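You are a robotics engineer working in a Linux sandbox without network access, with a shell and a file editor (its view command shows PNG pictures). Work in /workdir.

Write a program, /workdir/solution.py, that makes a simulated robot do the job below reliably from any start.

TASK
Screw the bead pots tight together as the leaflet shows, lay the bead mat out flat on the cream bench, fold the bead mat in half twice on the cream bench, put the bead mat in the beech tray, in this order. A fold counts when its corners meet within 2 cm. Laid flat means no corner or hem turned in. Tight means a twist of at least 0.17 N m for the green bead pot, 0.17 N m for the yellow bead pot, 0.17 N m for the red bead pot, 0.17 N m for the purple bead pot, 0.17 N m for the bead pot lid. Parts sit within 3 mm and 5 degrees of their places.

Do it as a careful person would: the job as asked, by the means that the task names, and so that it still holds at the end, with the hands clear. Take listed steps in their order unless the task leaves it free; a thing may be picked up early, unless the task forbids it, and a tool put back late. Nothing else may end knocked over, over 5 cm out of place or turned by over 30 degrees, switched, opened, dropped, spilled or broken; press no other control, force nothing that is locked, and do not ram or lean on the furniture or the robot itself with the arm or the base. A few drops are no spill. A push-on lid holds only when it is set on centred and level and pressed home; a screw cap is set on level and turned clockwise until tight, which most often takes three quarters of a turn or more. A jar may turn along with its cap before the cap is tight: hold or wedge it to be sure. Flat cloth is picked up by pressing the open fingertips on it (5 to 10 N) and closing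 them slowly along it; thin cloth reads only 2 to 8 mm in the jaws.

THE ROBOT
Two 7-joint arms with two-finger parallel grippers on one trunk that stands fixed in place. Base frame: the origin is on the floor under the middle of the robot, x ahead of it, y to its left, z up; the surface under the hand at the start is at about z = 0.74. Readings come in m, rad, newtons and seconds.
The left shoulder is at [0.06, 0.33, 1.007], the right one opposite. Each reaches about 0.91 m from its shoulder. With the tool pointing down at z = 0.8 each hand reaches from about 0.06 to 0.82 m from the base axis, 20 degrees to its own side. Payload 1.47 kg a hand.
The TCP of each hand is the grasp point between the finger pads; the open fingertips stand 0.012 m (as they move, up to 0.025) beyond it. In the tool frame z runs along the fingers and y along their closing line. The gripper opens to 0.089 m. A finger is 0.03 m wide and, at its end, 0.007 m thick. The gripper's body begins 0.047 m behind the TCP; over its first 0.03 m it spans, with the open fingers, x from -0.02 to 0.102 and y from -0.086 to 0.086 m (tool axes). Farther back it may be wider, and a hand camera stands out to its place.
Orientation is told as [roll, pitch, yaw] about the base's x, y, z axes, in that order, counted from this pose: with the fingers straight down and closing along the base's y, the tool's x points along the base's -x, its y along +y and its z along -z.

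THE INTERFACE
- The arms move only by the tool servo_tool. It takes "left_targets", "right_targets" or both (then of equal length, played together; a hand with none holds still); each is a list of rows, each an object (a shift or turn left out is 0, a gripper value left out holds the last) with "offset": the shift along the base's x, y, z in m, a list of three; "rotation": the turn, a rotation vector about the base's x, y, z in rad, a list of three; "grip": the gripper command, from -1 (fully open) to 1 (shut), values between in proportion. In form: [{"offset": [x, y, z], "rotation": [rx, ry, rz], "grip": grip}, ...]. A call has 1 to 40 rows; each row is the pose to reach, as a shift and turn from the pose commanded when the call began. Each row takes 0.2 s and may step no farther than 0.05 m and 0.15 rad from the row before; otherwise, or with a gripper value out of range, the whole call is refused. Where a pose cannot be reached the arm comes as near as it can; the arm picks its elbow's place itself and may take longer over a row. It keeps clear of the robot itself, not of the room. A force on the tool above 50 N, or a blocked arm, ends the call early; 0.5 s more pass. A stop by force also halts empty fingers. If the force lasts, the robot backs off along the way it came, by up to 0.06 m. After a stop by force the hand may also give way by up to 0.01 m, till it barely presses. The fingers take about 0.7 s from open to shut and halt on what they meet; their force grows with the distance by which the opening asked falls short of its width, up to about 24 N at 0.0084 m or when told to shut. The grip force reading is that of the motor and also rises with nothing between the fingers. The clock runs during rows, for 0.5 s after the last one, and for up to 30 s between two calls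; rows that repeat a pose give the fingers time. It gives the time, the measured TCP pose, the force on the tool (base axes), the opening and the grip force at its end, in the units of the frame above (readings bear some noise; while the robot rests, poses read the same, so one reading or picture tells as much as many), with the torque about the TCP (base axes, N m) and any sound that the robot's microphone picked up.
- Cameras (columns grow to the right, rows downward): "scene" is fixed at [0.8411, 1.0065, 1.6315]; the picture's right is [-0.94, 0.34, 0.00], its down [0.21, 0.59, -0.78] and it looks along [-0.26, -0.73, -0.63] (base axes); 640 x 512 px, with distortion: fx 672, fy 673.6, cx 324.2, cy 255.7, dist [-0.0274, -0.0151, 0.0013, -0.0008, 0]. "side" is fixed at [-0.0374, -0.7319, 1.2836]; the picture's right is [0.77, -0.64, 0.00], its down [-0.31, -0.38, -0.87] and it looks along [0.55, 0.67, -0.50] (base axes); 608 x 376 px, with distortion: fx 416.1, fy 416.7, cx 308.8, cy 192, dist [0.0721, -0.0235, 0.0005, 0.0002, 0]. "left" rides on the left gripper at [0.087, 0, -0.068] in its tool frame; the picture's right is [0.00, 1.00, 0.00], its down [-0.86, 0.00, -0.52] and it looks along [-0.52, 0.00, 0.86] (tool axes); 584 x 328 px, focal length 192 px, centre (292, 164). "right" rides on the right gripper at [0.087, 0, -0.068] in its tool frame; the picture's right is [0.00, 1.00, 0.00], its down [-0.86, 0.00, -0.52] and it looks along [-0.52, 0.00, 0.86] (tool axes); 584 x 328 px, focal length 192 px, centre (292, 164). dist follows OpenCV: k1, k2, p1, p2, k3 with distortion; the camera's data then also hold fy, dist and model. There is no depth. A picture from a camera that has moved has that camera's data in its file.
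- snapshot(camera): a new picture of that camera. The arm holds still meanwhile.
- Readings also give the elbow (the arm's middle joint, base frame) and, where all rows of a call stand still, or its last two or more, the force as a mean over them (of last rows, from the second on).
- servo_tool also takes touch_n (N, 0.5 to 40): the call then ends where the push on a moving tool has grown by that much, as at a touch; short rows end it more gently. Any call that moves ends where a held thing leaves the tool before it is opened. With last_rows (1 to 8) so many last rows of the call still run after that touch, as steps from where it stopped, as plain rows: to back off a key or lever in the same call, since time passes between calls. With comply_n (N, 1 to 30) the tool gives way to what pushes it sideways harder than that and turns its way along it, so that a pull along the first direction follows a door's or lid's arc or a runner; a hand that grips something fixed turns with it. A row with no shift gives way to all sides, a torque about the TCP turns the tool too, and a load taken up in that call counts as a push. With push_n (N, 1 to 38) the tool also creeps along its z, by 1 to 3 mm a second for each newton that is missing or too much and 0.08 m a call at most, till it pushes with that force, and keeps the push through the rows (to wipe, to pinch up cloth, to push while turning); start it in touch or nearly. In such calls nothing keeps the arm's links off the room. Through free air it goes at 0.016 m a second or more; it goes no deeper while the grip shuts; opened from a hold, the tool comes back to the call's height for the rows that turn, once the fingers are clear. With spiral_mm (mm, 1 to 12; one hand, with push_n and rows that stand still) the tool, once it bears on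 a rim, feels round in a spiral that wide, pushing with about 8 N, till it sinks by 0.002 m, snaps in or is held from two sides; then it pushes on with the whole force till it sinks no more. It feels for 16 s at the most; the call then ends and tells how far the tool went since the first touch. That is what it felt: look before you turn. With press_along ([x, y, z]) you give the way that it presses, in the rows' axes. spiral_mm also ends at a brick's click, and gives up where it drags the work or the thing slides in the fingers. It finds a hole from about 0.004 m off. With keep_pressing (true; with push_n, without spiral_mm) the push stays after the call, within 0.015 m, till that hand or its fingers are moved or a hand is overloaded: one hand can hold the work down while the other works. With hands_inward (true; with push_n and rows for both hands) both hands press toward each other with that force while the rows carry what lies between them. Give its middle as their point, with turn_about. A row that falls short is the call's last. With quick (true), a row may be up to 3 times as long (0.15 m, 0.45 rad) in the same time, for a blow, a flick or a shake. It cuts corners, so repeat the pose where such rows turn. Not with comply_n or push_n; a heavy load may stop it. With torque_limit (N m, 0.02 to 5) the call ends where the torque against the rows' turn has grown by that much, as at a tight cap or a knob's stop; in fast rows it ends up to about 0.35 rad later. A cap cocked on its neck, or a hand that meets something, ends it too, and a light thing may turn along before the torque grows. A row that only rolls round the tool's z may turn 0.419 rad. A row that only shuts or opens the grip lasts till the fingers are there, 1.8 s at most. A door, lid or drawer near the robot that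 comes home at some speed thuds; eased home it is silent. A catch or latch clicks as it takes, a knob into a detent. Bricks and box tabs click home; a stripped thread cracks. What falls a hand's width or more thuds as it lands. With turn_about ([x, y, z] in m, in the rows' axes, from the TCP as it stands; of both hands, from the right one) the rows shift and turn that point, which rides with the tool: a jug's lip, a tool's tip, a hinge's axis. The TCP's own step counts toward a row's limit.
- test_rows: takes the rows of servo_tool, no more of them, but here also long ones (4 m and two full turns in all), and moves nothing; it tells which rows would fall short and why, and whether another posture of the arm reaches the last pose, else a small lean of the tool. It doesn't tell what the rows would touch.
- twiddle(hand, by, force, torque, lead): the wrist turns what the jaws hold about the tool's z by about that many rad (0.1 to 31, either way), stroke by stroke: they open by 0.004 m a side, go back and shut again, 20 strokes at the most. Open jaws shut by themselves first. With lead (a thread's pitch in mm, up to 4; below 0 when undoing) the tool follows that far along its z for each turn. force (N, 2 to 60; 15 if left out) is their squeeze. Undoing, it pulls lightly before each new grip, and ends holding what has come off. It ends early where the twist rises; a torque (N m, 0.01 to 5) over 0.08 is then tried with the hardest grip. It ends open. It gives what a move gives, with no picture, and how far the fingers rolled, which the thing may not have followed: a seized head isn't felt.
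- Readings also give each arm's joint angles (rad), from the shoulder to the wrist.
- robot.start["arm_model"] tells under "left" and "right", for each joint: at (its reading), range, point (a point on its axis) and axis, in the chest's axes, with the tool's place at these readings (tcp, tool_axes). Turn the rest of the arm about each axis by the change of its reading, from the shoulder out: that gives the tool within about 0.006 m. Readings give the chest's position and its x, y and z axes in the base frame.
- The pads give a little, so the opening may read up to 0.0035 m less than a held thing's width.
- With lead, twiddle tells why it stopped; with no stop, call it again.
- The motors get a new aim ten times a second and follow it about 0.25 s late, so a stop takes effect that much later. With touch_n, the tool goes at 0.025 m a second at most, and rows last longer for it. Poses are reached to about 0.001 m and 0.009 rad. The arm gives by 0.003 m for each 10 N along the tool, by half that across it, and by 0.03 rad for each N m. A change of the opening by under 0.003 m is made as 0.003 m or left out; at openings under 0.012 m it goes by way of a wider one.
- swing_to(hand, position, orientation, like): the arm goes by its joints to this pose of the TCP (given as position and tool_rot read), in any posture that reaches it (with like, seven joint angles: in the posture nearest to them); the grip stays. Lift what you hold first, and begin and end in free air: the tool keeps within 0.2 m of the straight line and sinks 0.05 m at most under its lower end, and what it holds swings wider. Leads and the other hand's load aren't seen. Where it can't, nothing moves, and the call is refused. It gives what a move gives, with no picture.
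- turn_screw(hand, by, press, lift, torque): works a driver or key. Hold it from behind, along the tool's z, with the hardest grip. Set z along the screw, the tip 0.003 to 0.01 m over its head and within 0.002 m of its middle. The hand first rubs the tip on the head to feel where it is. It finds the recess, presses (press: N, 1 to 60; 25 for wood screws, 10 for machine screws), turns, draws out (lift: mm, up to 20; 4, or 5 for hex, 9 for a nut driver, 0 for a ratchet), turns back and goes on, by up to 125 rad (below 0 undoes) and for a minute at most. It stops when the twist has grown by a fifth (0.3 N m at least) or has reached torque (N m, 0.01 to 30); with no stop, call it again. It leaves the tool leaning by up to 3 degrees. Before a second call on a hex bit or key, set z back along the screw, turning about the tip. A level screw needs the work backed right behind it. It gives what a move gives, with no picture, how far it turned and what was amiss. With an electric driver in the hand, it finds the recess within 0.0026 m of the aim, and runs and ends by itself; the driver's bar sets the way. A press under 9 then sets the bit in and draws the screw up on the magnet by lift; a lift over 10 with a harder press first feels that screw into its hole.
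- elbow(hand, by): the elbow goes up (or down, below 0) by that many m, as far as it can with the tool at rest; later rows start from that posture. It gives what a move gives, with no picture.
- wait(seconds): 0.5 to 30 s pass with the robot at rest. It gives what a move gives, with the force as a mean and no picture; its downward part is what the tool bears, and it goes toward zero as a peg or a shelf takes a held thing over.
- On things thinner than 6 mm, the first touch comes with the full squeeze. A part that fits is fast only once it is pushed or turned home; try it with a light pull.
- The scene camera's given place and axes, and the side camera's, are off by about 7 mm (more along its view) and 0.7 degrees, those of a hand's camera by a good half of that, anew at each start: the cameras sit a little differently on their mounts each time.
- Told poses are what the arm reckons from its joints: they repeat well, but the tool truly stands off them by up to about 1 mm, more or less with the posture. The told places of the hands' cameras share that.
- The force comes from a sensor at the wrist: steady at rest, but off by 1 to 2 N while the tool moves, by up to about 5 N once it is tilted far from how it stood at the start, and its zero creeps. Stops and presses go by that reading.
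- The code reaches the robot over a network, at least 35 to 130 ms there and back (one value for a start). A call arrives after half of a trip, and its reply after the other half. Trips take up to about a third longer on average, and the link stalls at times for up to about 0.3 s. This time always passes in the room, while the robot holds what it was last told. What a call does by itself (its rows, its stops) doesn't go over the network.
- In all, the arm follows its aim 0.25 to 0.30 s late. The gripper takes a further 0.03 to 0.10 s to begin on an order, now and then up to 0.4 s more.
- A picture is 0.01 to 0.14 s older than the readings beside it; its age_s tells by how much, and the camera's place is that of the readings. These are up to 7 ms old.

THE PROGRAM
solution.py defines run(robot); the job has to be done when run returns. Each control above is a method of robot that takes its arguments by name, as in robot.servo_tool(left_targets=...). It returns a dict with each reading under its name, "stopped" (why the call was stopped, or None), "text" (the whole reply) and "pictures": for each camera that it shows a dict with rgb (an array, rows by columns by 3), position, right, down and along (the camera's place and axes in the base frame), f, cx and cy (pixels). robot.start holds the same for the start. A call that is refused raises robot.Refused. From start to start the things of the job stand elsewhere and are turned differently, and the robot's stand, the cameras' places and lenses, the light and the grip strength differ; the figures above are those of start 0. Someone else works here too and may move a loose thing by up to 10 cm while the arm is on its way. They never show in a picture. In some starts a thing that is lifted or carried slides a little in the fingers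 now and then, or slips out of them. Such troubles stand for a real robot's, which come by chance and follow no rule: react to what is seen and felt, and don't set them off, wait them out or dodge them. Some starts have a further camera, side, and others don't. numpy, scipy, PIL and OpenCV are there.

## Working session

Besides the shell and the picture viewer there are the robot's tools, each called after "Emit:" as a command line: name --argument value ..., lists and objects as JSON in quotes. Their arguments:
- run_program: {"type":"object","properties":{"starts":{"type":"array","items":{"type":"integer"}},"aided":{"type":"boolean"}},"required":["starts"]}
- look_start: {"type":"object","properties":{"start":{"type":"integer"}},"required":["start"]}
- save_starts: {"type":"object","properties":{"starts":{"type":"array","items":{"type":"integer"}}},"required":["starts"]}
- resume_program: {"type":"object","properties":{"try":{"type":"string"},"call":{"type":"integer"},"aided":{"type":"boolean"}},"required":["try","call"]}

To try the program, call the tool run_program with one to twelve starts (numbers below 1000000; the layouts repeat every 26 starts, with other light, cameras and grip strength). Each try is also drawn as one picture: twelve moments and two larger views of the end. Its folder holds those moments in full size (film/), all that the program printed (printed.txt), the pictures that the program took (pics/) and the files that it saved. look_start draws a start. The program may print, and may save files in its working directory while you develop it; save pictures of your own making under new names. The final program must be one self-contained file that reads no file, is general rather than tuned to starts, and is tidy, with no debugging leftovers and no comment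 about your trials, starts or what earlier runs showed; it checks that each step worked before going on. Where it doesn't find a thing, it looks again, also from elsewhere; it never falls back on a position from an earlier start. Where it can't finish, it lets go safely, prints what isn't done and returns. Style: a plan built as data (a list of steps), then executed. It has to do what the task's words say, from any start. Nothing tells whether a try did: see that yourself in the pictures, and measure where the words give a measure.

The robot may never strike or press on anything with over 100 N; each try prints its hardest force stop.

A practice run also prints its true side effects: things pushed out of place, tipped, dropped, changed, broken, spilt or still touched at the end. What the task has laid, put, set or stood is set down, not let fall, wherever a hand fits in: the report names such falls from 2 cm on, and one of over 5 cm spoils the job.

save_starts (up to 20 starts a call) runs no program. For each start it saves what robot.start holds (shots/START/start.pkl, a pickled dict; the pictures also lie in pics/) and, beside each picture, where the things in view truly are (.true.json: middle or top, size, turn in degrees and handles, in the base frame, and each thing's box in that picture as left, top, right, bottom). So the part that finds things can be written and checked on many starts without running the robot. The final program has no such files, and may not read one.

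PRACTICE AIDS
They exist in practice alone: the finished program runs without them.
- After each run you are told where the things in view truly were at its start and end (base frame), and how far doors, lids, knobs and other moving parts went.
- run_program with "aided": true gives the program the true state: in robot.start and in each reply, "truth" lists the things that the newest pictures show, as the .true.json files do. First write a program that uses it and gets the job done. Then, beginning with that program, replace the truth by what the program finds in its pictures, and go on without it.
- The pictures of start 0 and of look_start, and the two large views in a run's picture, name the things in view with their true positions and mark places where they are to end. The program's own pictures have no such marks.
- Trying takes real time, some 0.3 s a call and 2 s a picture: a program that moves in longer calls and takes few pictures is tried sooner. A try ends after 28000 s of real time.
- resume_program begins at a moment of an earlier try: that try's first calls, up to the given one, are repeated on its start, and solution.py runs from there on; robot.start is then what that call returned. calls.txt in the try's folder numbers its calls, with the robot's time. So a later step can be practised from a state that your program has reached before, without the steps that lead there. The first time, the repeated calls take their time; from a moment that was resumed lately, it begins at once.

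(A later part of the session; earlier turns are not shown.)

Emit:
run_program --starts '[0,2,3,4,6,7,9,12,13,17,22,23]' --aided true

```text
start 0: the program ran to its end; ended at 902 s after 468 calls; force stops 2, the hardest at 50 N; side effects: none; picture: runs/075_start0/film.png
truly, at the start (base frame, m): blue bead pot middle [0.578, 0.153, 0.756], turned 87.0 degrees; green bead pot middle [0.674, -0.043, 0.756], turned 127.0 degrees; yellow bead pot middle [0.494, 0.053, 0.756], turned -48.0 degrees; red bead pot middle [0.559, -0.067, 0.756], turned -78.0 degrees; purple bead pot middle [0.683, -0.25, 0.756], turned 137.0 degrees; bead pot lid middle [0.775, 0.319, 0.747], turned 41.0 degrees; bead mat middle [0.519, 0.259, 0.76], its own corners [[0.529, 0.393, 0.741], [0.552, 0.29, 0.741], [0.532, 0.222, 0.785], [0.523, 0.31, 0.795]], 25% lying open; cream bench top [0.637, -0.04, 0.74], turned -90.0 degrees; beech tray top [0.488, -0.334, 0.745], turned -86.0 degrees; beech tray middle [0.488, -0.334, 0.752], turned -86.0 degrees; bead pot leaflet middle [0.831, -0.04, 0.873], turned -90.0 degrees
truly, at the end (base frame, m): blue bead pot middle [0.7, 0.52, 0.756], turned 53.0 degrees; green bead pot middle [0.527, -0.635, 0.756], turned 67.0 degrees; yellow bead pot middle [0.656, -0.63, 0.756], turned -81.0 degrees; red bead pot middle [0.593, -0.634, 0.756], turned -81.0 degrees; purple bead pot middle [0.675, -0.574, 0.756], turned 54.0 degrees; bead pot lid middle [0.634, 0.533, 0.747], turned 28.0 degrees; bead mat middle [0.521, -0.098, 0.754], its own corners [[0.487, 0.034, 0.746], [0.446, -0.117, 0.749], [0.571, -0.046, 0.749], [0.56, -0.01, 0.741]], 29% lying open; cream bench top [0.637, -0.04, 0.74], turned -90.0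 degrees; beech tray top [0.488, -0.334, 0.745], turned -86.0 degrees; bead pot leaflet middle [0.831, -0.04, 0.873], turned -90.0 degrees; beech tray middle [0.488, -0.334, 0.752], turned -86.0 degrees
RuntimeError: dev time cap

start 2: the program ran to its end; ended at 901 s after 462 calls; force stops 3, the hardest at 50 N; side effects: none; picture: runs/075_start2/film.png
truly, at the start (base frame, m): blue bead pot middle [0.668, 0.109, 0.756], turned 114.0 degrees; green bead pot middle [0.621, -0.128, 0.756], turned 78.0 degrees; yellow bead pot middle [0.643, 0.021, 0.756], turned -63.0 degrees; red bead pot middle [0.664, 0.211, 0.756], turned -163.0 degrees; purple bead pot middle [0.708, -0.067, 0.756], turned -142.0 degrees; bead pot lid middle [0.889, 0.181, 0.747], turned 157.0 degrees; bead mat middle [0.476, 0.213, 0.756], its own corners [[0.436, 0.335, 0.76], [0.511, 0.237, 0.75], [0.395, 0.079, 0.746], [0.574, 0.27, 0.741]], 35% lying open; cream bench top [0.687, -0.09, 0.74], turned -90.0 degrees; beech tray top [0.605, -0.342, 0.745], turned -82.0 degrees
truly, at the end (base frame, m): blue bead pot middle [0.579, 0.486, 0.755], turned 28.0 degrees; green bead pot middle [0.633, -0.666, 0.756], turned 99.0 degrees; yellow bead pot middle [0.703, 0.486, 0.756], turned -28.0 degrees; red bead pot middle [0.644, 0.492, 0.756], turned -174.0 degrees; purple bead pot middle [0.571, -0.666, 0.756], turned 153.0 degrees; bead pot lid middle [0.717, 0.448, 0.761], turned 103.0 degrees; bead mat middle [0.553, 0.011, 0.748], its own corners [[0.525, 0.062, 0.741], [0.591, -0.146, 0.751], [0.414, -0.089, 0.741], [0.562, 0.109, 0.756]], 49% lying open; cream bench top [0.687, -0.09, 0.74], turned -90.0 degrees; beech tray top [0.605, -0.341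, 0.745], turned -82.0 degrees; beech tray middle [0.605, -0.341, 0.752], turned -82.0 degrees; bead pot leaflet middle [0.868, -0.098, 0.873], turned -90.0 degrees
RuntimeError: dev time cap

start 3: the program ran to its end; ended at 903 s after 490 calls; force stops 2, the hardest at 50 N; side effects: bm mat is still touched; picture: runs/075_start3/film.png
truly, at the start (base frame, m): blue bead pot middle [0.586, -0.075, 0.756], turned -98.0 degrees; green bead pot middle [0.694, -0.182, 0.756], turned -168.0 degrees; yellow bead pot middle [0.716, -0.08, 0.756], turned 20.0 degrees; red bead pot middle [0.596, -0.255, 0.756], turned -42.0 degrees; purple bead pot middle [0.69, -0.378, 0.756], turned -164.0 degrees; bead pot lid middle [0.71, 0.155, 0.747], turned -143.0 degrees; bead mat middle [0.479, 0.052, 0.755], its own corners [[0.543, 0.172, 0.741], [0.522, 0.071, 0.741], [0.475, 0.009, 0.767], [0.555, 0.026, 0.741]], 28% lying open; cream bench top [0.687, -0.19, 0.74], turned -90.0 degrees; beech tray top [0.642, -0.579, 0.745], turned -73.0 degrees
truly, at the end (base frame, m): blue bead pot middle [0.726, 0.386, 0.756], turned -115.0 degrees; green bead pot middle [0.444, -0.763, 0.756], turned -171.0 degrees; yellow bead pot middle [0.517, -0.712, 0.756], turned -34.0 degrees; red bead pot middle [0.568, -0.766, 0.756], turned -81.0 degrees; purple bead pot middle [0.501, -0.767, 0.756], turned -164.0 degrees; bead pot lid middle [0.657, 0.388, 0.747], turned -139.0 degrees; bead mat middle [0.517, 0.012, 0.743], its own corners [[0.408, -0.138, 0.743], [0.409, 0.155, 0.753], [0.632, 0.193, 0.741], [0.641, -0.157, 0.75]], 92% lying open; cream bench top [0.687, -0.19, 0.74], turned -90.0 degrees; beech tray top [0.647, -0.581, 0.745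], turned -72.0 degrees; bead pot leaflet middle [0.881, -0.19, 0.873], turned -90.0 degrees
RuntimeError: dev time cap

start 4: the program ran to its end; ended at 902 s after 469 calls; force stops 4, the hardest at 50 N; side effects: none; picture: runs/075_start4/film.png
truly, at the start (base frame, m): blue bead pot middle [0.572, 0.007, 0.756], turned 175.0 degrees; green bead pot middle [0.719, -0.16, 0.756], turned -52.0 degrees; yellow bead pot middle [0.727, -0.063, 0.756], turned -70.0 degrees; red bead pot middle [0.604, 0.11, 0.756], turned 15.0 degrees; purple bead pot middle [0.552, -0.066, 0.756], turned 10.0 degrees; bead pot lid middle [0.767, 0.317, 0.747], turned 141.0 degrees; bead mat middle [0.5, 0.252, 0.756], its own corners [[0.497, 0.38, 0.765], [0.536, 0.26, 0.755], [0.409, 0.133, 0.781], [0.587, 0.322, 0.741]], 34% lying open; cream bench top [0.687, -0.04, 0.74], turned -90.0 degrees; beech tray top [0.586, -0.394, 0.745], turned -72.0 degrees; beech tray middle [0.586, -0.394, 0.752], turned -72.0 degrees
truly, at the end (base frame, m): blue bead pot middle [0.66, -0.623, 0.756], turned 136.0 degrees; green bead pot middle [0.598, -0.628, 0.756], turned -55.0 degrees; yellow bead pot middle [0.536, -0.622, 0.756], turned -112.0 degrees; red bead pot middle [0.633, 0.528, 0.756], turned -3.0 degrees; purple bead pot middle [0.693, 0.53, 0.756], turned -6.0 degrees; bead pot lid middle [0.569, 0.517, 0.747], turned 146.0 degrees; bead mat middle [0.587, -0.404, 0.754], its own corners [[0.5, -0.377, 0.749], [0.503, -0.327, 0.749], [0.499, -0.323, 0.748], [0.511, -0.365, 0.748]], 28% lying open; cream bench top [0.687, -0.04, 0.74], turned -90.0 degrees; beech tray top [0.586, -0.394, 0.745], turned -72.0 degrees; beech tray middle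 [0.586, -0.394, 0.752], turned -72.0 degrees
RuntimeError: dev time cap

start 6: the program ran to its end; ended at 902 s after 484 calls; force stops 2, the hardest at 50 N; side effects: bm mat is still touched; picture: runs/075_start6/film.png
truly, at the start (base frame, m): blue bead pot middle [0.617, 0.024, 0.756], turned -98.0 degrees; green bead pot middle [0.53, -0.075, 0.756], turned -45.0 degrees; yellow bead pot middle [0.623, 0.273, 0.756], turned -58.0 degrees; red bead pot middle [0.6, 0.109, 0.756], turned -76.0 degrees; purple bead pot middle [0.619, -0.123, 0.756], turned -105.0 degrees; bead pot lid middle [0.51, 0.072, 0.747], turned -37.0 degrees; bead mat middle [0.411, 0.301, 0.756], its own corners [[0.393, 0.424, 0.759], [0.455, 0.324, 0.745], [0.415, 0.253, 0.768], [0.493, 0.348, 0.741]], 28% lying open; cream bench top [0.587, -0.04, 0.74], turned -90.0 degrees; beech tray top [0.518, -0.37, 0.745], turned -101.0 degrees; bead pot leaflet middle [0.781, -0.04, 0.873], turned -90.0 degrees; beech tray middle [0.518, -0.37, 0.752], turned -101.0 degrees
truly, at the end (base frame, m): blue bead pot middle [0.574, 0.541, 0.756], turned -137.0 degrees; green bead pot middle [0.659, -0.615, 0.756], turned -80.0 degrees; yellow bead pot middle [0.706, 0.475, 0.756], turned -63.0 degrees; red bead pot middle [0.637, 0.534, 0.756], turned -79.0 degrees; purple bead pot middle [0.595, -0.617, 0.756], turned -161.0 degrees; bead pot lid middle [0.692, 0.535, 0.747], turned -16.0 degrees; bead mat middle [0.449, 0.102, 0.748], its own corners [[0.393, 0.175, 0.742], [0.393, 0.201, 0.744], [0.403, 0.198, 0.747], [0.395, 0.171, 0.741]], 23% lying open; cream bench top [0.587, -0.04, 0.74], turned -90.0 degrees; beech tray top [0.518, -0.37, 0.745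], turned -101.0 degrees; bead pot leaflet middle [0.781, -0.04, 0.873], turned -90.0 degrees; beech tray middle [0.518, -0.37, 0.752], turned -101.0 degrees
RuntimeError: dev time cap

start 7: the program ran to its end; ended at 901 s after 485 calls; force stops 2, the hardest at 50 N; side effects: none; picture: runs/075_start7/film.png
truly, at the start (base frame, m): blue bead pot middle [0.53, -0.156, 0.756], turned -96.0 degrees; green bead pot middle [0.562, -0.325, 0.756], turned -161.0 degrees; yellow bead pot middle [0.413, -0.141, 0.756], turned -90.0 degrees; red bead pot middle [0.503, 0.036, 0.756], turned 82.0 degrees; purple bead pot middle [0.409, -0.246, 0.756], turned -166.0 degrees; bead pot lid middle [0.516, 0.122, 0.747], turned 47.0 degrees; bead mat middle [0.337, 0.106, 0.757], its own corners [[0.37, 0.243, 0.743], [0.377, 0.114, 0.741], [0.332, 0.056, 0.763], [0.417, 0.148, 0.741]], 30% lying open; cream bench top [0.537, -0.19, 0.74], turned -90.0 degrees; beech tray top [0.437, -0.53, 0.745], turned -95.0 degrees; bead pot leaflet middle [0.728, -0.174, 0.873], turned -89.0 degrees
truly, at the end (base frame, m): blue bead pot middle [0.602, -0.709, 0.756], turned -92.0 degrees; green bead pot middle [0.437, -0.764, 0.756], turned -123.0 degrees; yellow bead pot middle [0.501, -0.757, 0.756], turned -95.0 degrees; red bead pot middle [0.729, 0.391, 0.756], turned 118.0 degrees; purple bead pot middle [0.561, -0.761, 0.756], turned -153.0 degrees; bead pot lid middle [0.675, 0.392, 0.747], turned 83.0 degrees; bead mat middle [0.389, 0.314, 0.755], its own corners [[0.432, 0.195, 0.741], [0.321, 0.297, 0.741], [0.3, 0.248, 0.761], [0.405, 0.24, 0.772]], 23% lying open; cream bench top [0.537, -0.19, 0.74], turned -90.0 degrees; beech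 tray top [0.437, -0.53, 0.745], turned -95.0 degrees; beech tray middle [0.437, -0.53, 0.752], turned -95.0 degrees
Laying the bead mat out again: a hand could not follow its way with the bead mat.
RuntimeError: dev time cap

start 9: the program ran to its end; ended at 901 s after 443 calls; force stops 1, the hardest at 50 N; side effects: none; picture: runs/075_start9/film.png
truly, at the start (base frame, m): blue bead pot middle [0.425, -0.175, 0.756], turned 50.0 degrees; green bead pot middle [0.513, -0.192, 0.756], turned 8.0 degrees; yellow bead pot middle [0.471, -0.054, 0.756], turned -159.0 degrees; red bead pot middle [0.667, 0.096, 0.756], turned 70.0 degrees; purple bead pot middle [0.432, -0.358, 0.756], turned -14.0 degrees; bead pot lid middle [0.515, 0.062, 0.747], turned -54.0 degrees; bead mat middle [0.379, 0.092, 0.76], its own corners [[0.369, 0.213, 0.755], [0.418, 0.101, 0.753], [0.361, 0.038, 0.789], [0.462, 0.129, 0.741]], 25% lying open; cream bench top [0.537, -0.19, 0.74], turned -90.0 degrees; beech tray top [0.432, -0.57, 0.745], turned -99.0 degrees; beech tray middle [0.432, -0.57, 0.752], turned -99.0 degrees; bead pot leaflet middle [0.721, -0.222, 0.873], turned -92.0 degrees
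truly, at the end (base frame, m): blue bead pot middle [0.563, -0.77, 0.756], turned 27.0 degrees; green bead pot middle [0.438, -0.771, 0.756], turned 1.0 degrees; yellow bead pot middle [0.596, -0.721, 0.756], turned -154.0 degrees; red bead pot middle [0.721, 0.38, 0.756], turned 110.0 degrees; purple bead pot middle [0.503, -0.772, 0.756], turned -10.0 degrees; bead pot lid middle [0.371, -0.774, 0.747], turned 15.0 degrees; bead mat middle [0.416, 0.005, 0.743], its own corners [[0.529, -0.176, 0.741], [0.554, 0.15, 0.741], [0.304, 0.193, 0.741], [0.286, -0.156, 0.754]], 93% lying open; cream bench top [0.537, -0.19, 0.74], turned -90.0 degrees; beech tray top [0.432, -0.57, 0.745], turned -99.0 degrees; beech tray middle [0.432, -0.57, 0.752], turned -99.0 degrees
RuntimeError: dev time cap

start 12: the program ran to its end; ended at 902 s after 504 calls; force stops 2, the hardest at 50 N; side effects: bm mat is still touched; picture: runs/075_start12/film.png
truly, at the start (base frame, m): blue bead pot middle [0.65, 0.034, 0.756], turned 87.0 degrees; green bead pot middle [0.614, -0.092, 0.756], turned -127.0 degrees; yellow bead pot middle [0.699, 0.273, 0.756], turned -32.0 degrees; red bead pot middle [0.618, 0.114, 0.756], turned -32.0 degrees; purple bead pot middle [0.725, 0.039, 0.756], turned -106.0 degrees; bead pot lid middle [0.855, 0.272, 0.747], turned -128.0 degrees; bead mat middle [0.482, 0.24, 0.757], its own corners [[0.438, 0.358, 0.755], [0.514, 0.264, 0.749], [0.418, 0.111, 0.78], [0.562, 0.306, 0.741]], 31% lying open; cream bench top [0.687, -0.04, 0.74], turned -90.0 degrees; beech tray top [0.659, -0.433, 0.745], turned -76.0 degrees
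truly, at the end (base frame, m): blue bead pot middle [0.628, 0.541, 0.756], turned 147.0 degrees; green bead pot middle [0.66, -0.609, 0.756], turned -111.0 degrees; yellow bead pot middle [0.574, 0.544, 0.756], turned -38.0 degrees; red bead pot middle [0.691, 0.54, 0.756], turned -35.0 degrees; purple bead pot middle [0.706, 0.479, 0.756], turned -47.0 degrees; bead pot lid middle [0.509, 0.566, 0.747], turned -176.0 degrees; bead mat middle [0.512, -0.007, 0.748], its own corners [[0.393, -0.148, 0.741], [0.408, 0.155, 0.742], [0.515, 0.135, 0.75], [0.624, -0.161, 0.741]], 66% lying open; cream bench top [0.687, -0.04, 0.74], turned -90.0 degrees; beech tray top [0.659, -0.433, 0.745], turned -76.0 degrees; beech tray middle [0.659, -0.433, 0.752], turned -76.0 degrees
RuntimeError: dev time cap

start 13: the program ran to its end; ended at 903 s after 490 calls; force stops 0; side effects: bm mat is still touched; picture: runs/075_start13/film.png
truly, at the start (base frame, m): blue bead pot middle [0.735, -0.088, 0.756], turned 75.0 degrees; green bead pot middle [0.569, -0.136, 0.756], turned -124.0 degrees; yellow bead pot middle [0.681, 0.145, 0.756], turned -92.0 degrees; red bead pot middle [0.738, -0.28, 0.756], turned 175.0 degrees; purple bead pot middle [0.599, -0.248, 0.756], turned 120.0 degrees; bead pot lid middle [0.646, 0.037, 0.747], turned 33.0 degrees; bead mat middle [0.51, 0.161, 0.758], its own corners [[0.494, 0.287, 0.765], [0.547, 0.178, 0.745], [0.504, 0.123, 0.776], [0.55, 0.215, 0.762]], 25% lying open; cream bench top [0.687, -0.14, 0.74], turned -90.0 degrees; beech tray top [0.617, -0.514, 0.745], turned -94.0 degrees
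truly, at the end (base frame, m): blue bead pot middle [0.626, -0.676, 0.756], turned -9.0 degrees; green bead pot middle [0.596, -0.727, 0.756], turned -105.0 degrees; yellow bead pot middle [0.675, 0.357, 0.756], turned -53.0 degrees; red bead pot middle [0.47, -0.726, 0.756], turned 111.0 degrees; purple bead pot middle [0.538, -0.727, 0.756], turned 117.0 degrees; bead pot lid middle [0.714, 0.426, 0.747], turned 16.0 degrees; bead mat middle [0.52, 0.013, 0.741], its own corners [[0.637, 0.192, 0.742], [0.65, -0.162, 0.742], [0.395, -0.158, 0.741], [0.38, 0.178, 0.743]], 98% lying open; cream bench top [0.687, -0.14, 0.74], turned -90.0 degrees; beech tray top [0.617, -0.514, 0.745], turned -94.0 degrees; bead pot leaflet middle [0.881, -0.14, 0.873], turned -90.0 degrees
RuntimeError: dev time cap

start 17: the program ran to its end; ended at 902 s after 483 calls; force stops 1, the hardest at 50 N; side effects: bm mat is still touched; picture: runs/075_start17/film.png
truly, at the start (base frame, m): blue bead pot middle [0.623, 0.126, 0.756], turned 9.0 degrees; green bead pot middle [0.586, -0.302, 0.756], turned 84.0 degrees; yellow bead pot middle [0.566, -0.129, 0.756], turned 167.0 degrees; red bead pot middle [0.578, -0.002, 0.756], turned -123.0 degrees; purple bead pot middle [0.546, -0.222, 0.756], turned -15.0 degrees; bead pot lid middle [0.605, 0.204, 0.747], turned -147.0 degrees; bead mat middle [0.41, 0.077, 0.756], its own corners [[0.451, 0.189, 0.747], [0.455, 0.076, 0.752], [0.368, 0.045, 0.775], [0.509, 0.097, 0.741]], 29% lying open; cream bench top [0.587, -0.14, 0.74], turned -90.0 degrees; beech tray top [0.554, -0.531, 0.745], turned -96.0 degrees; bead pot leaflet middle [0.781, -0.14, 0.873], turned -90.0 degrees
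truly, at the end (base frame, m): blue bead pot middle [0.59, 0.44, 0.756], turned 6.0 degrees; green bead pot middle [0.479, -0.712, 0.756], turned 79.0 degrees; yellow bead pot middle [0.543, -0.713, 0.756], turned 171.0 degrees; red bead pot middle [0.707, 0.371, 0.756], turned -93.0 degrees; purple bead pot middle [0.604, -0.709, 0.756], turned -7.0 degrees; bead pot lid middle [0.65, 0.44, 0.747], turned -130.0 degrees; bead mat middle [0.44, 0.226, 0.747], its own corners [[0.516, 0.045, 0.745], [0.441, 0.219, 0.748], [0.403, 0.345, 0.75], [0.344, 0.118, 0.774]], 48% lying open; cream bench top [0.587, -0.14, 0.74], turned -90.0 degrees; beech tray top [0.554, -0.531, 0.745], turned -96.0 degrees; bead pot leaflet middle [0.781, -0.14, 0.873], turned -90.0 degrees
RuntimeError: dev time cap

start 22: the program ran to its end; ended at 900 s after 485 calls; force stops 1, the hardest at 50 N; side effects: none; picture: runs/075_start22/film.png
truly, at the start (base frame, m): blue bead pot middle [0.556, -0.064, 0.756], turned 85.0 degrees; green bead pot middle [0.535, -0.203, 0.756], turned 103.0 degrees; yellow bead pot middle [0.604, 0.233, 0.756], turned -150.0 degrees; red bead pot middle [0.469, -0.09, 0.756], turned 167.0 degrees; purple bead pot middle [0.525, 0.021, 0.756], turned -99.0 degrees; bead pot lid middle [0.536, 0.145, 0.747], turned -20.0 degrees; bead mat middle [0.373, 0.22, 0.755], its own corners [[0.402, 0.361, 0.742], [0.403, 0.237, 0.742], [0.378, 0.174, 0.778], [0.469, 0.24, 0.741]], 31% lying open; cream bench top [0.537, -0.09, 0.74], turned -90.0 degrees; beech tray top [0.418, -0.386, 0.745], turned -90.0 degrees; bead pot leaflet middle [0.73, -0.076, 0.873], turned -90.0 degrees; beech tray middle [0.418, -0.386, 0.752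], turned -90.0 degrees
truly, at the end (base frame, m): blue bead pot middle [0.66, -0.61, 0.756], turned 81.0 degrees; green bead pot middle [0.512, -0.667, 0.756], turned 99.0 degrees; yellow bead pot middle [0.639, 0.485, 0.756], turned -151.0 degrees; red bead pot middle [0.637, -0.666, 0.756], turned -171.0 degrees; purple bead pot middle [0.572, -0.668, 0.756], turned -99.0 degrees; bead pot lid middle [0.7, 0.485, 0.747], turned 34.0 degrees; bead mat middle [0.393, 0.002, 0.742], its own corners [[0.339, 0.177, 0.749], [0.336, -0.173, 0.741], [0.335, -0.175, 0.747], [0.339, 0.174, 0.761]], 53% lying open; cream bench top [0.537, -0.09, 0.74], turned -90.0 degrees; beech tray top [0.418, -0.386, 0.745], turned -90.0 degrees; beech tray middle [0.418, -0.386, 0.752], turned -90.0 degrees; bead pot leaflet middle [0.73, -0.076, 0.873], turned -90.0 degrees
RuntimeError: dev time cap

start 23: the program ran to its end; ended at 901 s after 465 calls; force stops 2, the hardest at 50 N; side effects: bm mat is still touched; picture: runs/075_start23/film.png
truly, at the start (base frame, m): blue bead pot middle [0.55, -0.062, 0.756], turned 51.0 degrees; green bead pot middle [0.633, -0.023, 0.756], turned 21.0 degrees; yellow bead pot middle [0.603, 0.06, 0.756], turned -82.0 degrees; red bead pot middle [0.647, -0.124, 0.756], turned 78.0 degrees; purple bead pot middle [0.734, -0.186, 0.756], turned 19.0 degrees; bead pot lid middle [0.697, 0.23, 0.747], turned -74.0 degrees; bead mat middle [0.516, 0.267, 0.757], its own corners [[0.55, 0.408, 0.746], [0.554, 0.275, 0.741], [0.507, 0.217, 0.78], [0.601, 0.283, 0.741]], 31% lying open; cream bench top [0.687, -0.04, 0.74], turned -90.0 degrees; beech tray top [0.589, -0.41, 0.745], turned -74.0 degrees;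 beech tray middle [0.589, -0.41, 0.752], turned -74.0 degrees
truly, at the end (base frame, m): blue bead pot middle [0.662, -0.625, 0.756], turned 62.0 degrees; green bead pot middle [0.599, -0.621, 0.756], turned 10.0 degrees; yellow bead pot middle [0.695, 0.531, 0.756], turned -52.0 degrees; red bead pot middle [0.533, -0.622, 0.756], turned 82.0 degrees; purple bead pot middle [0.675, -0.565, 0.756], turned -69.0 degrees; bead pot lid middle [0.641, 0.533, 0.747], turned -75.0 degrees; bead mat middle [0.59, 0.014, 0.749], its own corners [[0.557, 0.035, 0.743], [0.597, -0.201, 0.75], [0.534, -0.105, 0.746], [0.649, 0.174, 0.776]], 36% lying open; cream bench top [0.687, -0.04, 0.74], turned -90.0 degrees; beech tray top [0.589, -0.41, 0.745], turned -74.0 degrees; beech tray middle [0.589, -0.41, 0.752], turned -74.0 degrees; bead pot leaflet middle [0.879, -0.066, 0.873], turned -90.0 degrees
Laying the bead mat out again: gross.
RuntimeError: dev time cap
```

```bash
cd /workdir; cat > dev/fl.sh <<'E'
#!/bin/bash
# fl.sh RUN regex: the chosen notes of every start, tersely
for d in $(ls -d /workdir/runs/$1_start* | sort -V); do echo "== ${d##*start}"; grep -hE "$2" $d/log.txt | sed -E 's/^\[([0-9]+) [0-9]+s\] /\1 /; s/\[\[[-0-9]+,[-0-9]+,[-0-9]+\],\[[-0-9]+,[-0-9]+,[-0-9]+\]\]//; s/, /,/g; s/ +/ /g; s/\.0\b//g' | cut -c1-${3:-110}; done
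E
chmod +x dev/fl.sh; dev/fl.sh 075 "\] (strip|creased|REFUSED|SETBACK)" | grep -v "creased Q" | head -90; grep -h VARIANT runs/075_start{0,2}/log.txt | head -3
```

```text
== 0
342 strip L[9,-4,16]R[-5,6,2] top 21
349 creased L[10,-4,16]R[-5,6,2] top 21
356 creased L[10,-4,16]R[-5,6,2] top 21
== 2
170 strip L[-3,5,1]R[-5,8,0] top 12
178 creased L[-3,5,1]R[-5,7,0] top 10
185 creased L[-3,6,1]R[-5,7,0] top 9
== 3
176 strip L[-1,-1,2]R[-10,4,0] top 13
183 creased L[-1,-2,1]R[-10,5,0] top 11
190 creased L[-1,-1,1]R[-9,4,0] top 12
== 4
369 strip L[0,1,6]R[-5,5,1] top 10
376 creased L[0,2,5]R[-5,5,1] top 10
383 creased L[0,1,5]R[-5,5,1] top 10
== 6
185 strip L[-2,-7,2]R[8,-4,0] top 17
192 creased L[-3,-8,1]R[8,-3,0] top 12
199 creased L[-2,-7,1]R[7,-3,0] top 12
398 strip L[-4,4,1]R[-6,6,0] top 13
405 creased L[-4,3,1]R[-6,6,0] top 11
412 creased L[-4,3,1]R[-6,6,0] top 12
== 7
348 strip L[-2,-11,16]R[-4,-7,1] top 17
355 creased L[-1,-10,16]R[-3,-8,1] top 17
362 creased L[-1,-11,16]R[-3,-8,1] top 17
446 SETBACK a hand could not follow its way with the bead mat
== 9
== 12
324 strip L[-17,10,0]R[-9,8,2] top 16
331 creased L[-18,10,0]R[-9,7,2] top 14
338 creased L[-15,7,0]R[-8,8,2] top 15
== 13
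239 strip L[-5,1,0]R[-5,3,0] top 14
246 creased L[-6,0,0]R[-3,3,0] top 12
253 creased L[-6,1,0]R[-3,3,0] top 12
== 17
222 strip L[4,5,4]R[0,8,2] top 13
229 creased L[4,5,4]R[0,8,2] top 14
236 creased L[4,5,4]R[1,8,2] top 13
== 22
217 strip L[-5,-2,13]R[-4,0,1] top 14
224 creased L[-5,-2,13]R[-4,0,1] top 14
231 creased L[-5,-3,13]R[-4,0,1] top 14
454 strip L[1,-3,12]R[-1,-2,6] top 21
461 creased L[0,-2,11]R[-1,-2,7] top 20
468 creased L[0,-3,12]R[-1,-2,6] top 21
== 23
245 strip L[-5,-1,0]R[-3,0,2] top 11
252 creased L[-4,-1,1]R[-3,0,2] top 9
259 creased L[-4,-1,1]R[-3,0,1] top 9
342 SETBACK gross
[60 116s] VARIANT {'dip': 0.085, 'extra': -0.012, 'comply': {}, 'deep': 0.022}
[445 854s] VARIANT {'dip': 0.085, 'extra': -0.012, 'comply': {'comply_n': 2}, 'deep': 0.022}
[58 119s] VARIANT {'dip': 0.085, 'extra': -0.012, 'comply': {'comply_n': 2}, 'deep': 0.022}
```

```bash
cd /workdir; dev/fl.sh 075 "\] (pinched \{'(left|right)': \([^)]*\)\}|off|creased Q|ironed|taken|laid \[|opened Q.*top|in tray|  ! servo_tool [a-z])" | awk '/pinched/{p=$0; next} /off|taken/{sub(/.*\(/,"",p); sub(/,.*/,"",p); print $0, "jaw", p; next} {print}' | cut -c1-120
```

```text
== 0
43 ! servo_tool stopped in row 19 (right hand): the force on the tool passed its limit at 50 N (the readings a
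55 ! servo_tool stopped in row 11 (left hand): the force on the tool passed its limit at 50 N (the readings ar
166 ! servo_tool stopped in row 2 (right hand): the held thing left the tool; the commanded pose is now the me
348 ! servo_tool stopped in row 3 (left hand): the held thing left the tool; the commanded pose is now the mea
355 ! servo_tool stopped in row 3 (left hand): the held thing left the tool; the commanded pose is now the mea
385 off Q[[10,-6,13],[9,16,29],[7,10,26]] top 31 jaw 0.0068
391 ! servo_tool stopped in row 3 (left hand): the held thing left the tool; the commanded pose is now the mea
392 creased Q[[9,-3,14],[8,20,28],[6,14,26]] top 29
401 ironed Q[[-3,0,4],[4,29,7],[8,30,9]]
428 taken Q[[-2,0,2],[8,29,8],[10,25,8]] jaw 0.008
433 laid [-0.2 0.3 0.8] Q[[-1,-6,5],[9,20,11],[8,14,11]]
436 opened Q[[-1,-6,5],[9,19,12],[8,13,13]] top 39
439 in tray -0.0069
== 2
29 ! servo_tool stopped in row 11 (left hand): the force on the tool passed its limit at 50 N (the readings ar
35 ! servo_tool stopped in row 5 (left hand): the held thing left the tool; the commanded pose is now the meas
41 ! servo_tool stopped in row 19 (right hand): the force on the tool passed its limit at 50 N (the readings a
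56 ! servo_tool stopped in row 14 (left hand): the force on the tool passed its limit at 50 N (the readings ar
177 ! servo_tool stopped in row 3 (right hand): the held thing left the tool; the commanded pose is now the me
214 off Q[[-1,6,2],[-8,13,16],[-33,-50,14]] top 27 jaw 0.006
221 creased Q[[-1,6,2],[-8,13,16],[-33,-50,14]] top 27
230 ironed Q[[0,6,2],[-8,13,16],[-36,-34,14]]
257 taken Q[[1,6,2],[-6,12,17],[-42,-30,11]] jaw 0.0027
262 laid [0.4 0.1 0.2] Q[[5,6,1],[1,6,10],[-31,-34,12]]
265 opened Q[[6,7,2],[3,8,5],[-28,-35,16]] top 32
268 in tray -0.0105
414 ! servo_tool stopped in row 16 (right hand): the held thing left the tool; the commanded pose is now the m
== 3
35 ! servo_tool stopped in row 20 (right hand): the force on the tool passed its limit at 50 N (the readings a
41 ! servo_tool stopped in row 11 (left hand): the force on the tool passed its limit at 50 N (the readings ar
182 ! servo_tool stopped in row 3 (right hand): the held thing left the tool; the commanded pose is now the me
219 off Q[[-1,-2,2],[-3,4,10],[1,-16,21]] top 25 jaw 0.0067
225 ! servo_tool stopped in row 3 (left hand): the held thing left the tool; the commanded pose is now the mea
226 creased Q[[-1,-2,2],[-3,4,10],[1,-16,21]] top 25
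235 ironed Q[[-1,-1,2],[-3,5,8],[1,-7,16]]
262 taken Q[[-1,-1,2],[-4,0,14],[-2,-11,16]] jaw 0.0081
267 laid [ 0.1 0.2 -0.1] Q[[-9,-12,-3],[-12,-14,2],[-8,-23,10]]
270 opened Q[[-8,-13,-2],[-11,-15,3],[-7,-23,11]] top 35
279 in tray -0.0112
433 ! servo_tool stopped in row 1 (right hand): the held thing left the tool; the commanded pose is now the me
== 4
29 ! servo_tool stopped in row 15 (left hand): the force on the tool passed its limit at 50 N (the readings ar
35 ! servo_tool stopped in row 16 (right hand): the force on the tool passed its limit at 50 N (the readings a
41 ! servo_tool stopped in row 18 (right hand): the force on the tool passed its limit at 50 N (the readings a
47 ! servo_tool stopped in row 11 (left hand): the force on the tool passed its limit at 50 N (the readings ar
375 ! servo_tool stopped in row 3 (left hand): the held thing left the tool; the commanded pose is now the mea
412 off Q[[-2,2,1],[-8,30,1],[-6,21,8]] top 19 jaw 0.0036
418 ! servo_tool stopped in row 3 (left hand): the held thing left the tool; the commanded pose is now the mea
419 creased Q[[-2,1,1],[-11,29,1],[-8,20,8]] top 20
428 ironed Q[[-2,2,1],[-8,30,1],[-8,28,3]]
453 ! servo_tool stopped in row 7 (right hand): the held thing left the tool; the commanded pose is now the me
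460 taken Q[[-1,2,1],[-8,30,2],[-9,27,5]] jaw 0.0056
465 laid [-0.2 0.2 0.9] Q[[15,7,0],[19,51,0],[21,45,1]]
== 6
34 ! servo_tool stopped in row 17 (left hand): the force on the tool passed its limit at 50 N (the readings ar
46 ! servo_tool stopped in row 16 (right hand): the force on the tool passed its limit at 50 N (the readings a
106 ! servo_tool stopped in row 2 (left hand): the held thing left the tool; the commanded pose is now the mea
191 ! servo_tool stopped in row 3 (left hand): the held thing left the tool; the commanded pose is now the mea
198 ! servo_tool stopped in row 3 (left hand): the held thing left the tool; the commanded pose is now the mea
228 off Q[[-1,-4,1],[16,13,13],[6,-29,39]] top 42 jaw 0.0035
234 ! servo_tool stopped in row 3 (left hand): the held thing left the tool; the commanded pose is now the mea
235 creased Q[[-1,-3,1],[16,15,13],[7,-28,39]] top 42
244 ironed Q[[-1,-3,1],[12,24,3],[11,4,9]]
271 taken Q[[-2,-4,2],[12,23,5],[8,2,9]] jaw 0.0067
276 laid [ 0.7 0.8 -0.2] Q[[-2,-10,2],[6,18,0],[-18,-3,6]]
279 opened Q[[-2,-10,2],[6,18,0],[-18,-4,5]] top 39
282 in tray -0.005
404 ! servo_tool stopped in row 3 (left hand): the held thing left the tool; the commanded pose is now the mea
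411 ! servo_tool stopped in row 3 (left hand): the held thing left the tool; the commanded pose is now the mea
441 off Q[[-3,3,1],[-2,23,3],[5,-28,20]] top 26 jaw 0.0045
447 ! servo_tool stopped in row 3 (left hand): the held thing left the tool; the commanded pose is now the mea
448 creased Q[[-4,4,1],[-3,25,4],[3,-19,21]] top 26
457 ironed Q[[-4,3,1],[-5,30,3],[6,29,8]]
== 7
23 ! servo_tool stopped in row 19 (right hand): the force on the tool passed its limit at 50 N (the readings a
35 ! servo_tool stopped in row 9 (left hand): the held thing left the tool; the commanded pose is now the meas
48 ! servo_tool stopped in row 15 (right hand): the force on the tool passed its limit at 50 N (the readings a
221 ! servo_tool stopped in row 3 (right hand): the held thing left the tool; the commanded pose is now the me
354 ! servo_tool stopped in row 3 (right hand): the held thing left the tool; the commanded pose is now the me
361 ! servo_tool stopped in row 3 (left hand): the held thing left the tool; the commanded pose is now the mea
391 off Q[[-4,-7,9],[7,20,10],[8,-21,18]] top 31 jaw 0.0031
397 ! servo_tool stopped in row 3 (left hand): the held thing left the tool; the commanded pose is now the mea
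398 creased Q[[-4,-7,9],[7,19,11],[9,-20,18]] top 30
407 ironed Q[[-6,-5,8],[12,22,5],[10,-8,17]]
433 ! servo_tool stopped in row 6 (right hand): the held thing left the tool; the commanded pose is now the me
441 taken Q[[-6,-6,7],[14,19,4],[6,-12,17]] jaw 0.0036
== 9
43 ! servo_tool stopped in row 24 (right hand): the force on the tool passed its limit at 50 N (the readings a
316 ! servo_tool stopped in row 12 (left hand): the held thing left the tool; the commanded pose is now the me
== 12
35 ! servo_tool stopped in row 11 (left hand): the force on the tool passed its limit at 50 N (the readings ar
48 ! servo_tool stopped in row 1 (left hand): the force on the tool passed its limit at 50 N (the readings are
265 ! servo_tool stopped in row 21 (right hand): the held thing left the tool; the commanded pose is now the m
330 ! servo_tool stopped in row 3 (right hand): the held thing left the tool; the commanded pose is now the me
337 ! servo_tool stopped in row 3 (left hand): the held thing left the tool; the commanded pose is now the mea
367 off Q[[-13,9,0],[-18,11,12],[-29,-33,21]] top 35 jaw 0.0071
373 ! servo_tool stopped in row 3 (left hand): the held thing left the tool; the commanded pose is now the mea
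374 creased Q[[-14,9,0],[-19,12,12],[-30,-32,22]] top 35
383 ironed Q[[-12,11,0],[-17,15,11],[-21,-1,20]]
410 taken Q[[-9,12,0],[-14,16,11],[-20,3,19]] jaw 0.0037
415 laid [ 0. -1. 1.1] Q[[27,0,7],[12,10,10],[9,1,18]]
418 opened Q[[27,0,3],[11,10,5],[7,0,15]] top 33
421 in tray -0.0083
== 13
37 ! servo_tool stopped in row 6 (left hand): the held thing left the tool; the commanded pose is now the meas
43 ! servo_tool stopped in row 7 (left hand): the held thing left the tool; the commanded pose is now the meas
64 ! servo_tool stopped in row 9 (left hand): the held thing left the tool; the commanded pose is now the meas
282 off Q[[-6,1,0],[-10,17,13],[-7,-40,19]] top 34 jaw 0.0031
288 ! servo_tool stopped in row 3 (left hand): the held thing left the tool; the commanded pose is now the mea
289 creased Q[[-7,1,0],[-10,17,12],[-10,-45,16]] top 33
298 ironed Q[[-7,1,2],[-8,26,2],[-2,27,10]]
325 taken Q[[-6,2,1],[-4,26,3],[0,25,8]] jaw 0.0068
330 laid [0.6 0.8 0.8] Q[[-6,-8,1],[2,21,1],[6,18,4]]
333 opened Q[[-6,-8,0],[1,22,1],[5,18,3]] top 43
336 in tray -0.0202
== 17
23 ! servo_tool stopped in row 17 (right hand): the force on the tool passed its limit at 50 N (the readings a
29 ! servo_tool stopped in row 14 (left hand): the held thing left the tool; the commanded pose is now the mea
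113 ! servo_tool stopped in row 28 (right hand): the held thing left the tool; the commanded pose is now the m
228 ! servo_tool stopped in row 3 (right hand): the held thing left the tool; the commanded pose is now the me
265 off Q[[3,5,0],[9,27,1],[7,25,14]] top 23 jaw 0.004
271 ! servo_tool stopped in row 3 (left hand): the held thing left the tool; the commanded pose is now the mea
272 creased Q[[3,5,0],[9,26,1],[7,24,14]] top 23
281 ironed Q[[3,5,0],[7,31,2],[7,29,16]]
308 taken Q[[3,5,0],[8,30,2],[8,27,14]] jaw 0.0053
313 laid [-0.1 -0.5 0. ] Q[[2,-3,2],[3,22,2],[5,18,11]]
316 opened Q[[2,-4,2],[2,22,3],[5,18,13]] top 34
319 in tray -0.0152
454 ! servo_tool stopped in row 9 (left hand): the held thing left the tool; the commanded pose is now the mea
== 22
29 ! servo_tool stopped in row 15 (right hand): the force on the tool passed its limit at 50 N (the readings a
223 ! servo_tool stopped in row 3 (right hand): the held thing left the tool; the commanded pose is now the me
230 ! servo_tool stopped in row 3 (left hand): the held thing left the tool; the commanded pose is now the mea
260 off Q[[-7,-1,3],[1,14,17],[5,-3,11]] top 26 jaw 0.0048
267 creased Q[[-7,-1,3],[0,13,16],[4,-4,10]] top 26
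276 ironed Q[[-7,0,4],[2,20,6],[3,8,6]]
303 taken Q[[-6,-1,4],[3,18,11],[4,6,8]] jaw 0.0076
308 laid [-0.2 0.2 0.1] Q[[-7,-6,2],[-8,0,5],[-3,-7,6]]
311 opened Q[[-7,-6,2],[-9,0,5],[-3,-7,6]] top 42
315 in tray -0.005
460 ! servo_tool stopped in row 3 (left hand): the held thing left the tool; the commanded pose is now the mea
== 23
35 ! servo_tool stopped in row 16 (right hand): the force on the tool passed its limit at 50 N (the readings a
41 ! servo_tool stopped in row 11 (left hand): the force on the tool passed its limit at 50 N (the readings ar
288 off Q[[-3,3,1],[3,37,4],[13,22,11]] top 28 jaw 0.0033
294 ! servo_tool stopped in row 3 (left hand): the held thing left the tool; the commanded pose is now the mea
295 creased Q[[-3,3,1],[3,36,3],[13,21,12]] top 29
304 ironed Q[[-2,2,1],[-1,38,5],[3,35,7]]
331 taken Q[[-2,2,2],[3,37,3],[5,32,5]] jaw 0.0045
336 laid [ 0.6 -0.4 -0.1] Q[[34,20,-7],[35,59,-5],[41,55,-2]]
339 opened Q[[33,22,-7],[35,60,-4],[41,56,-1]] top 45
342 in tray -0.0073
```

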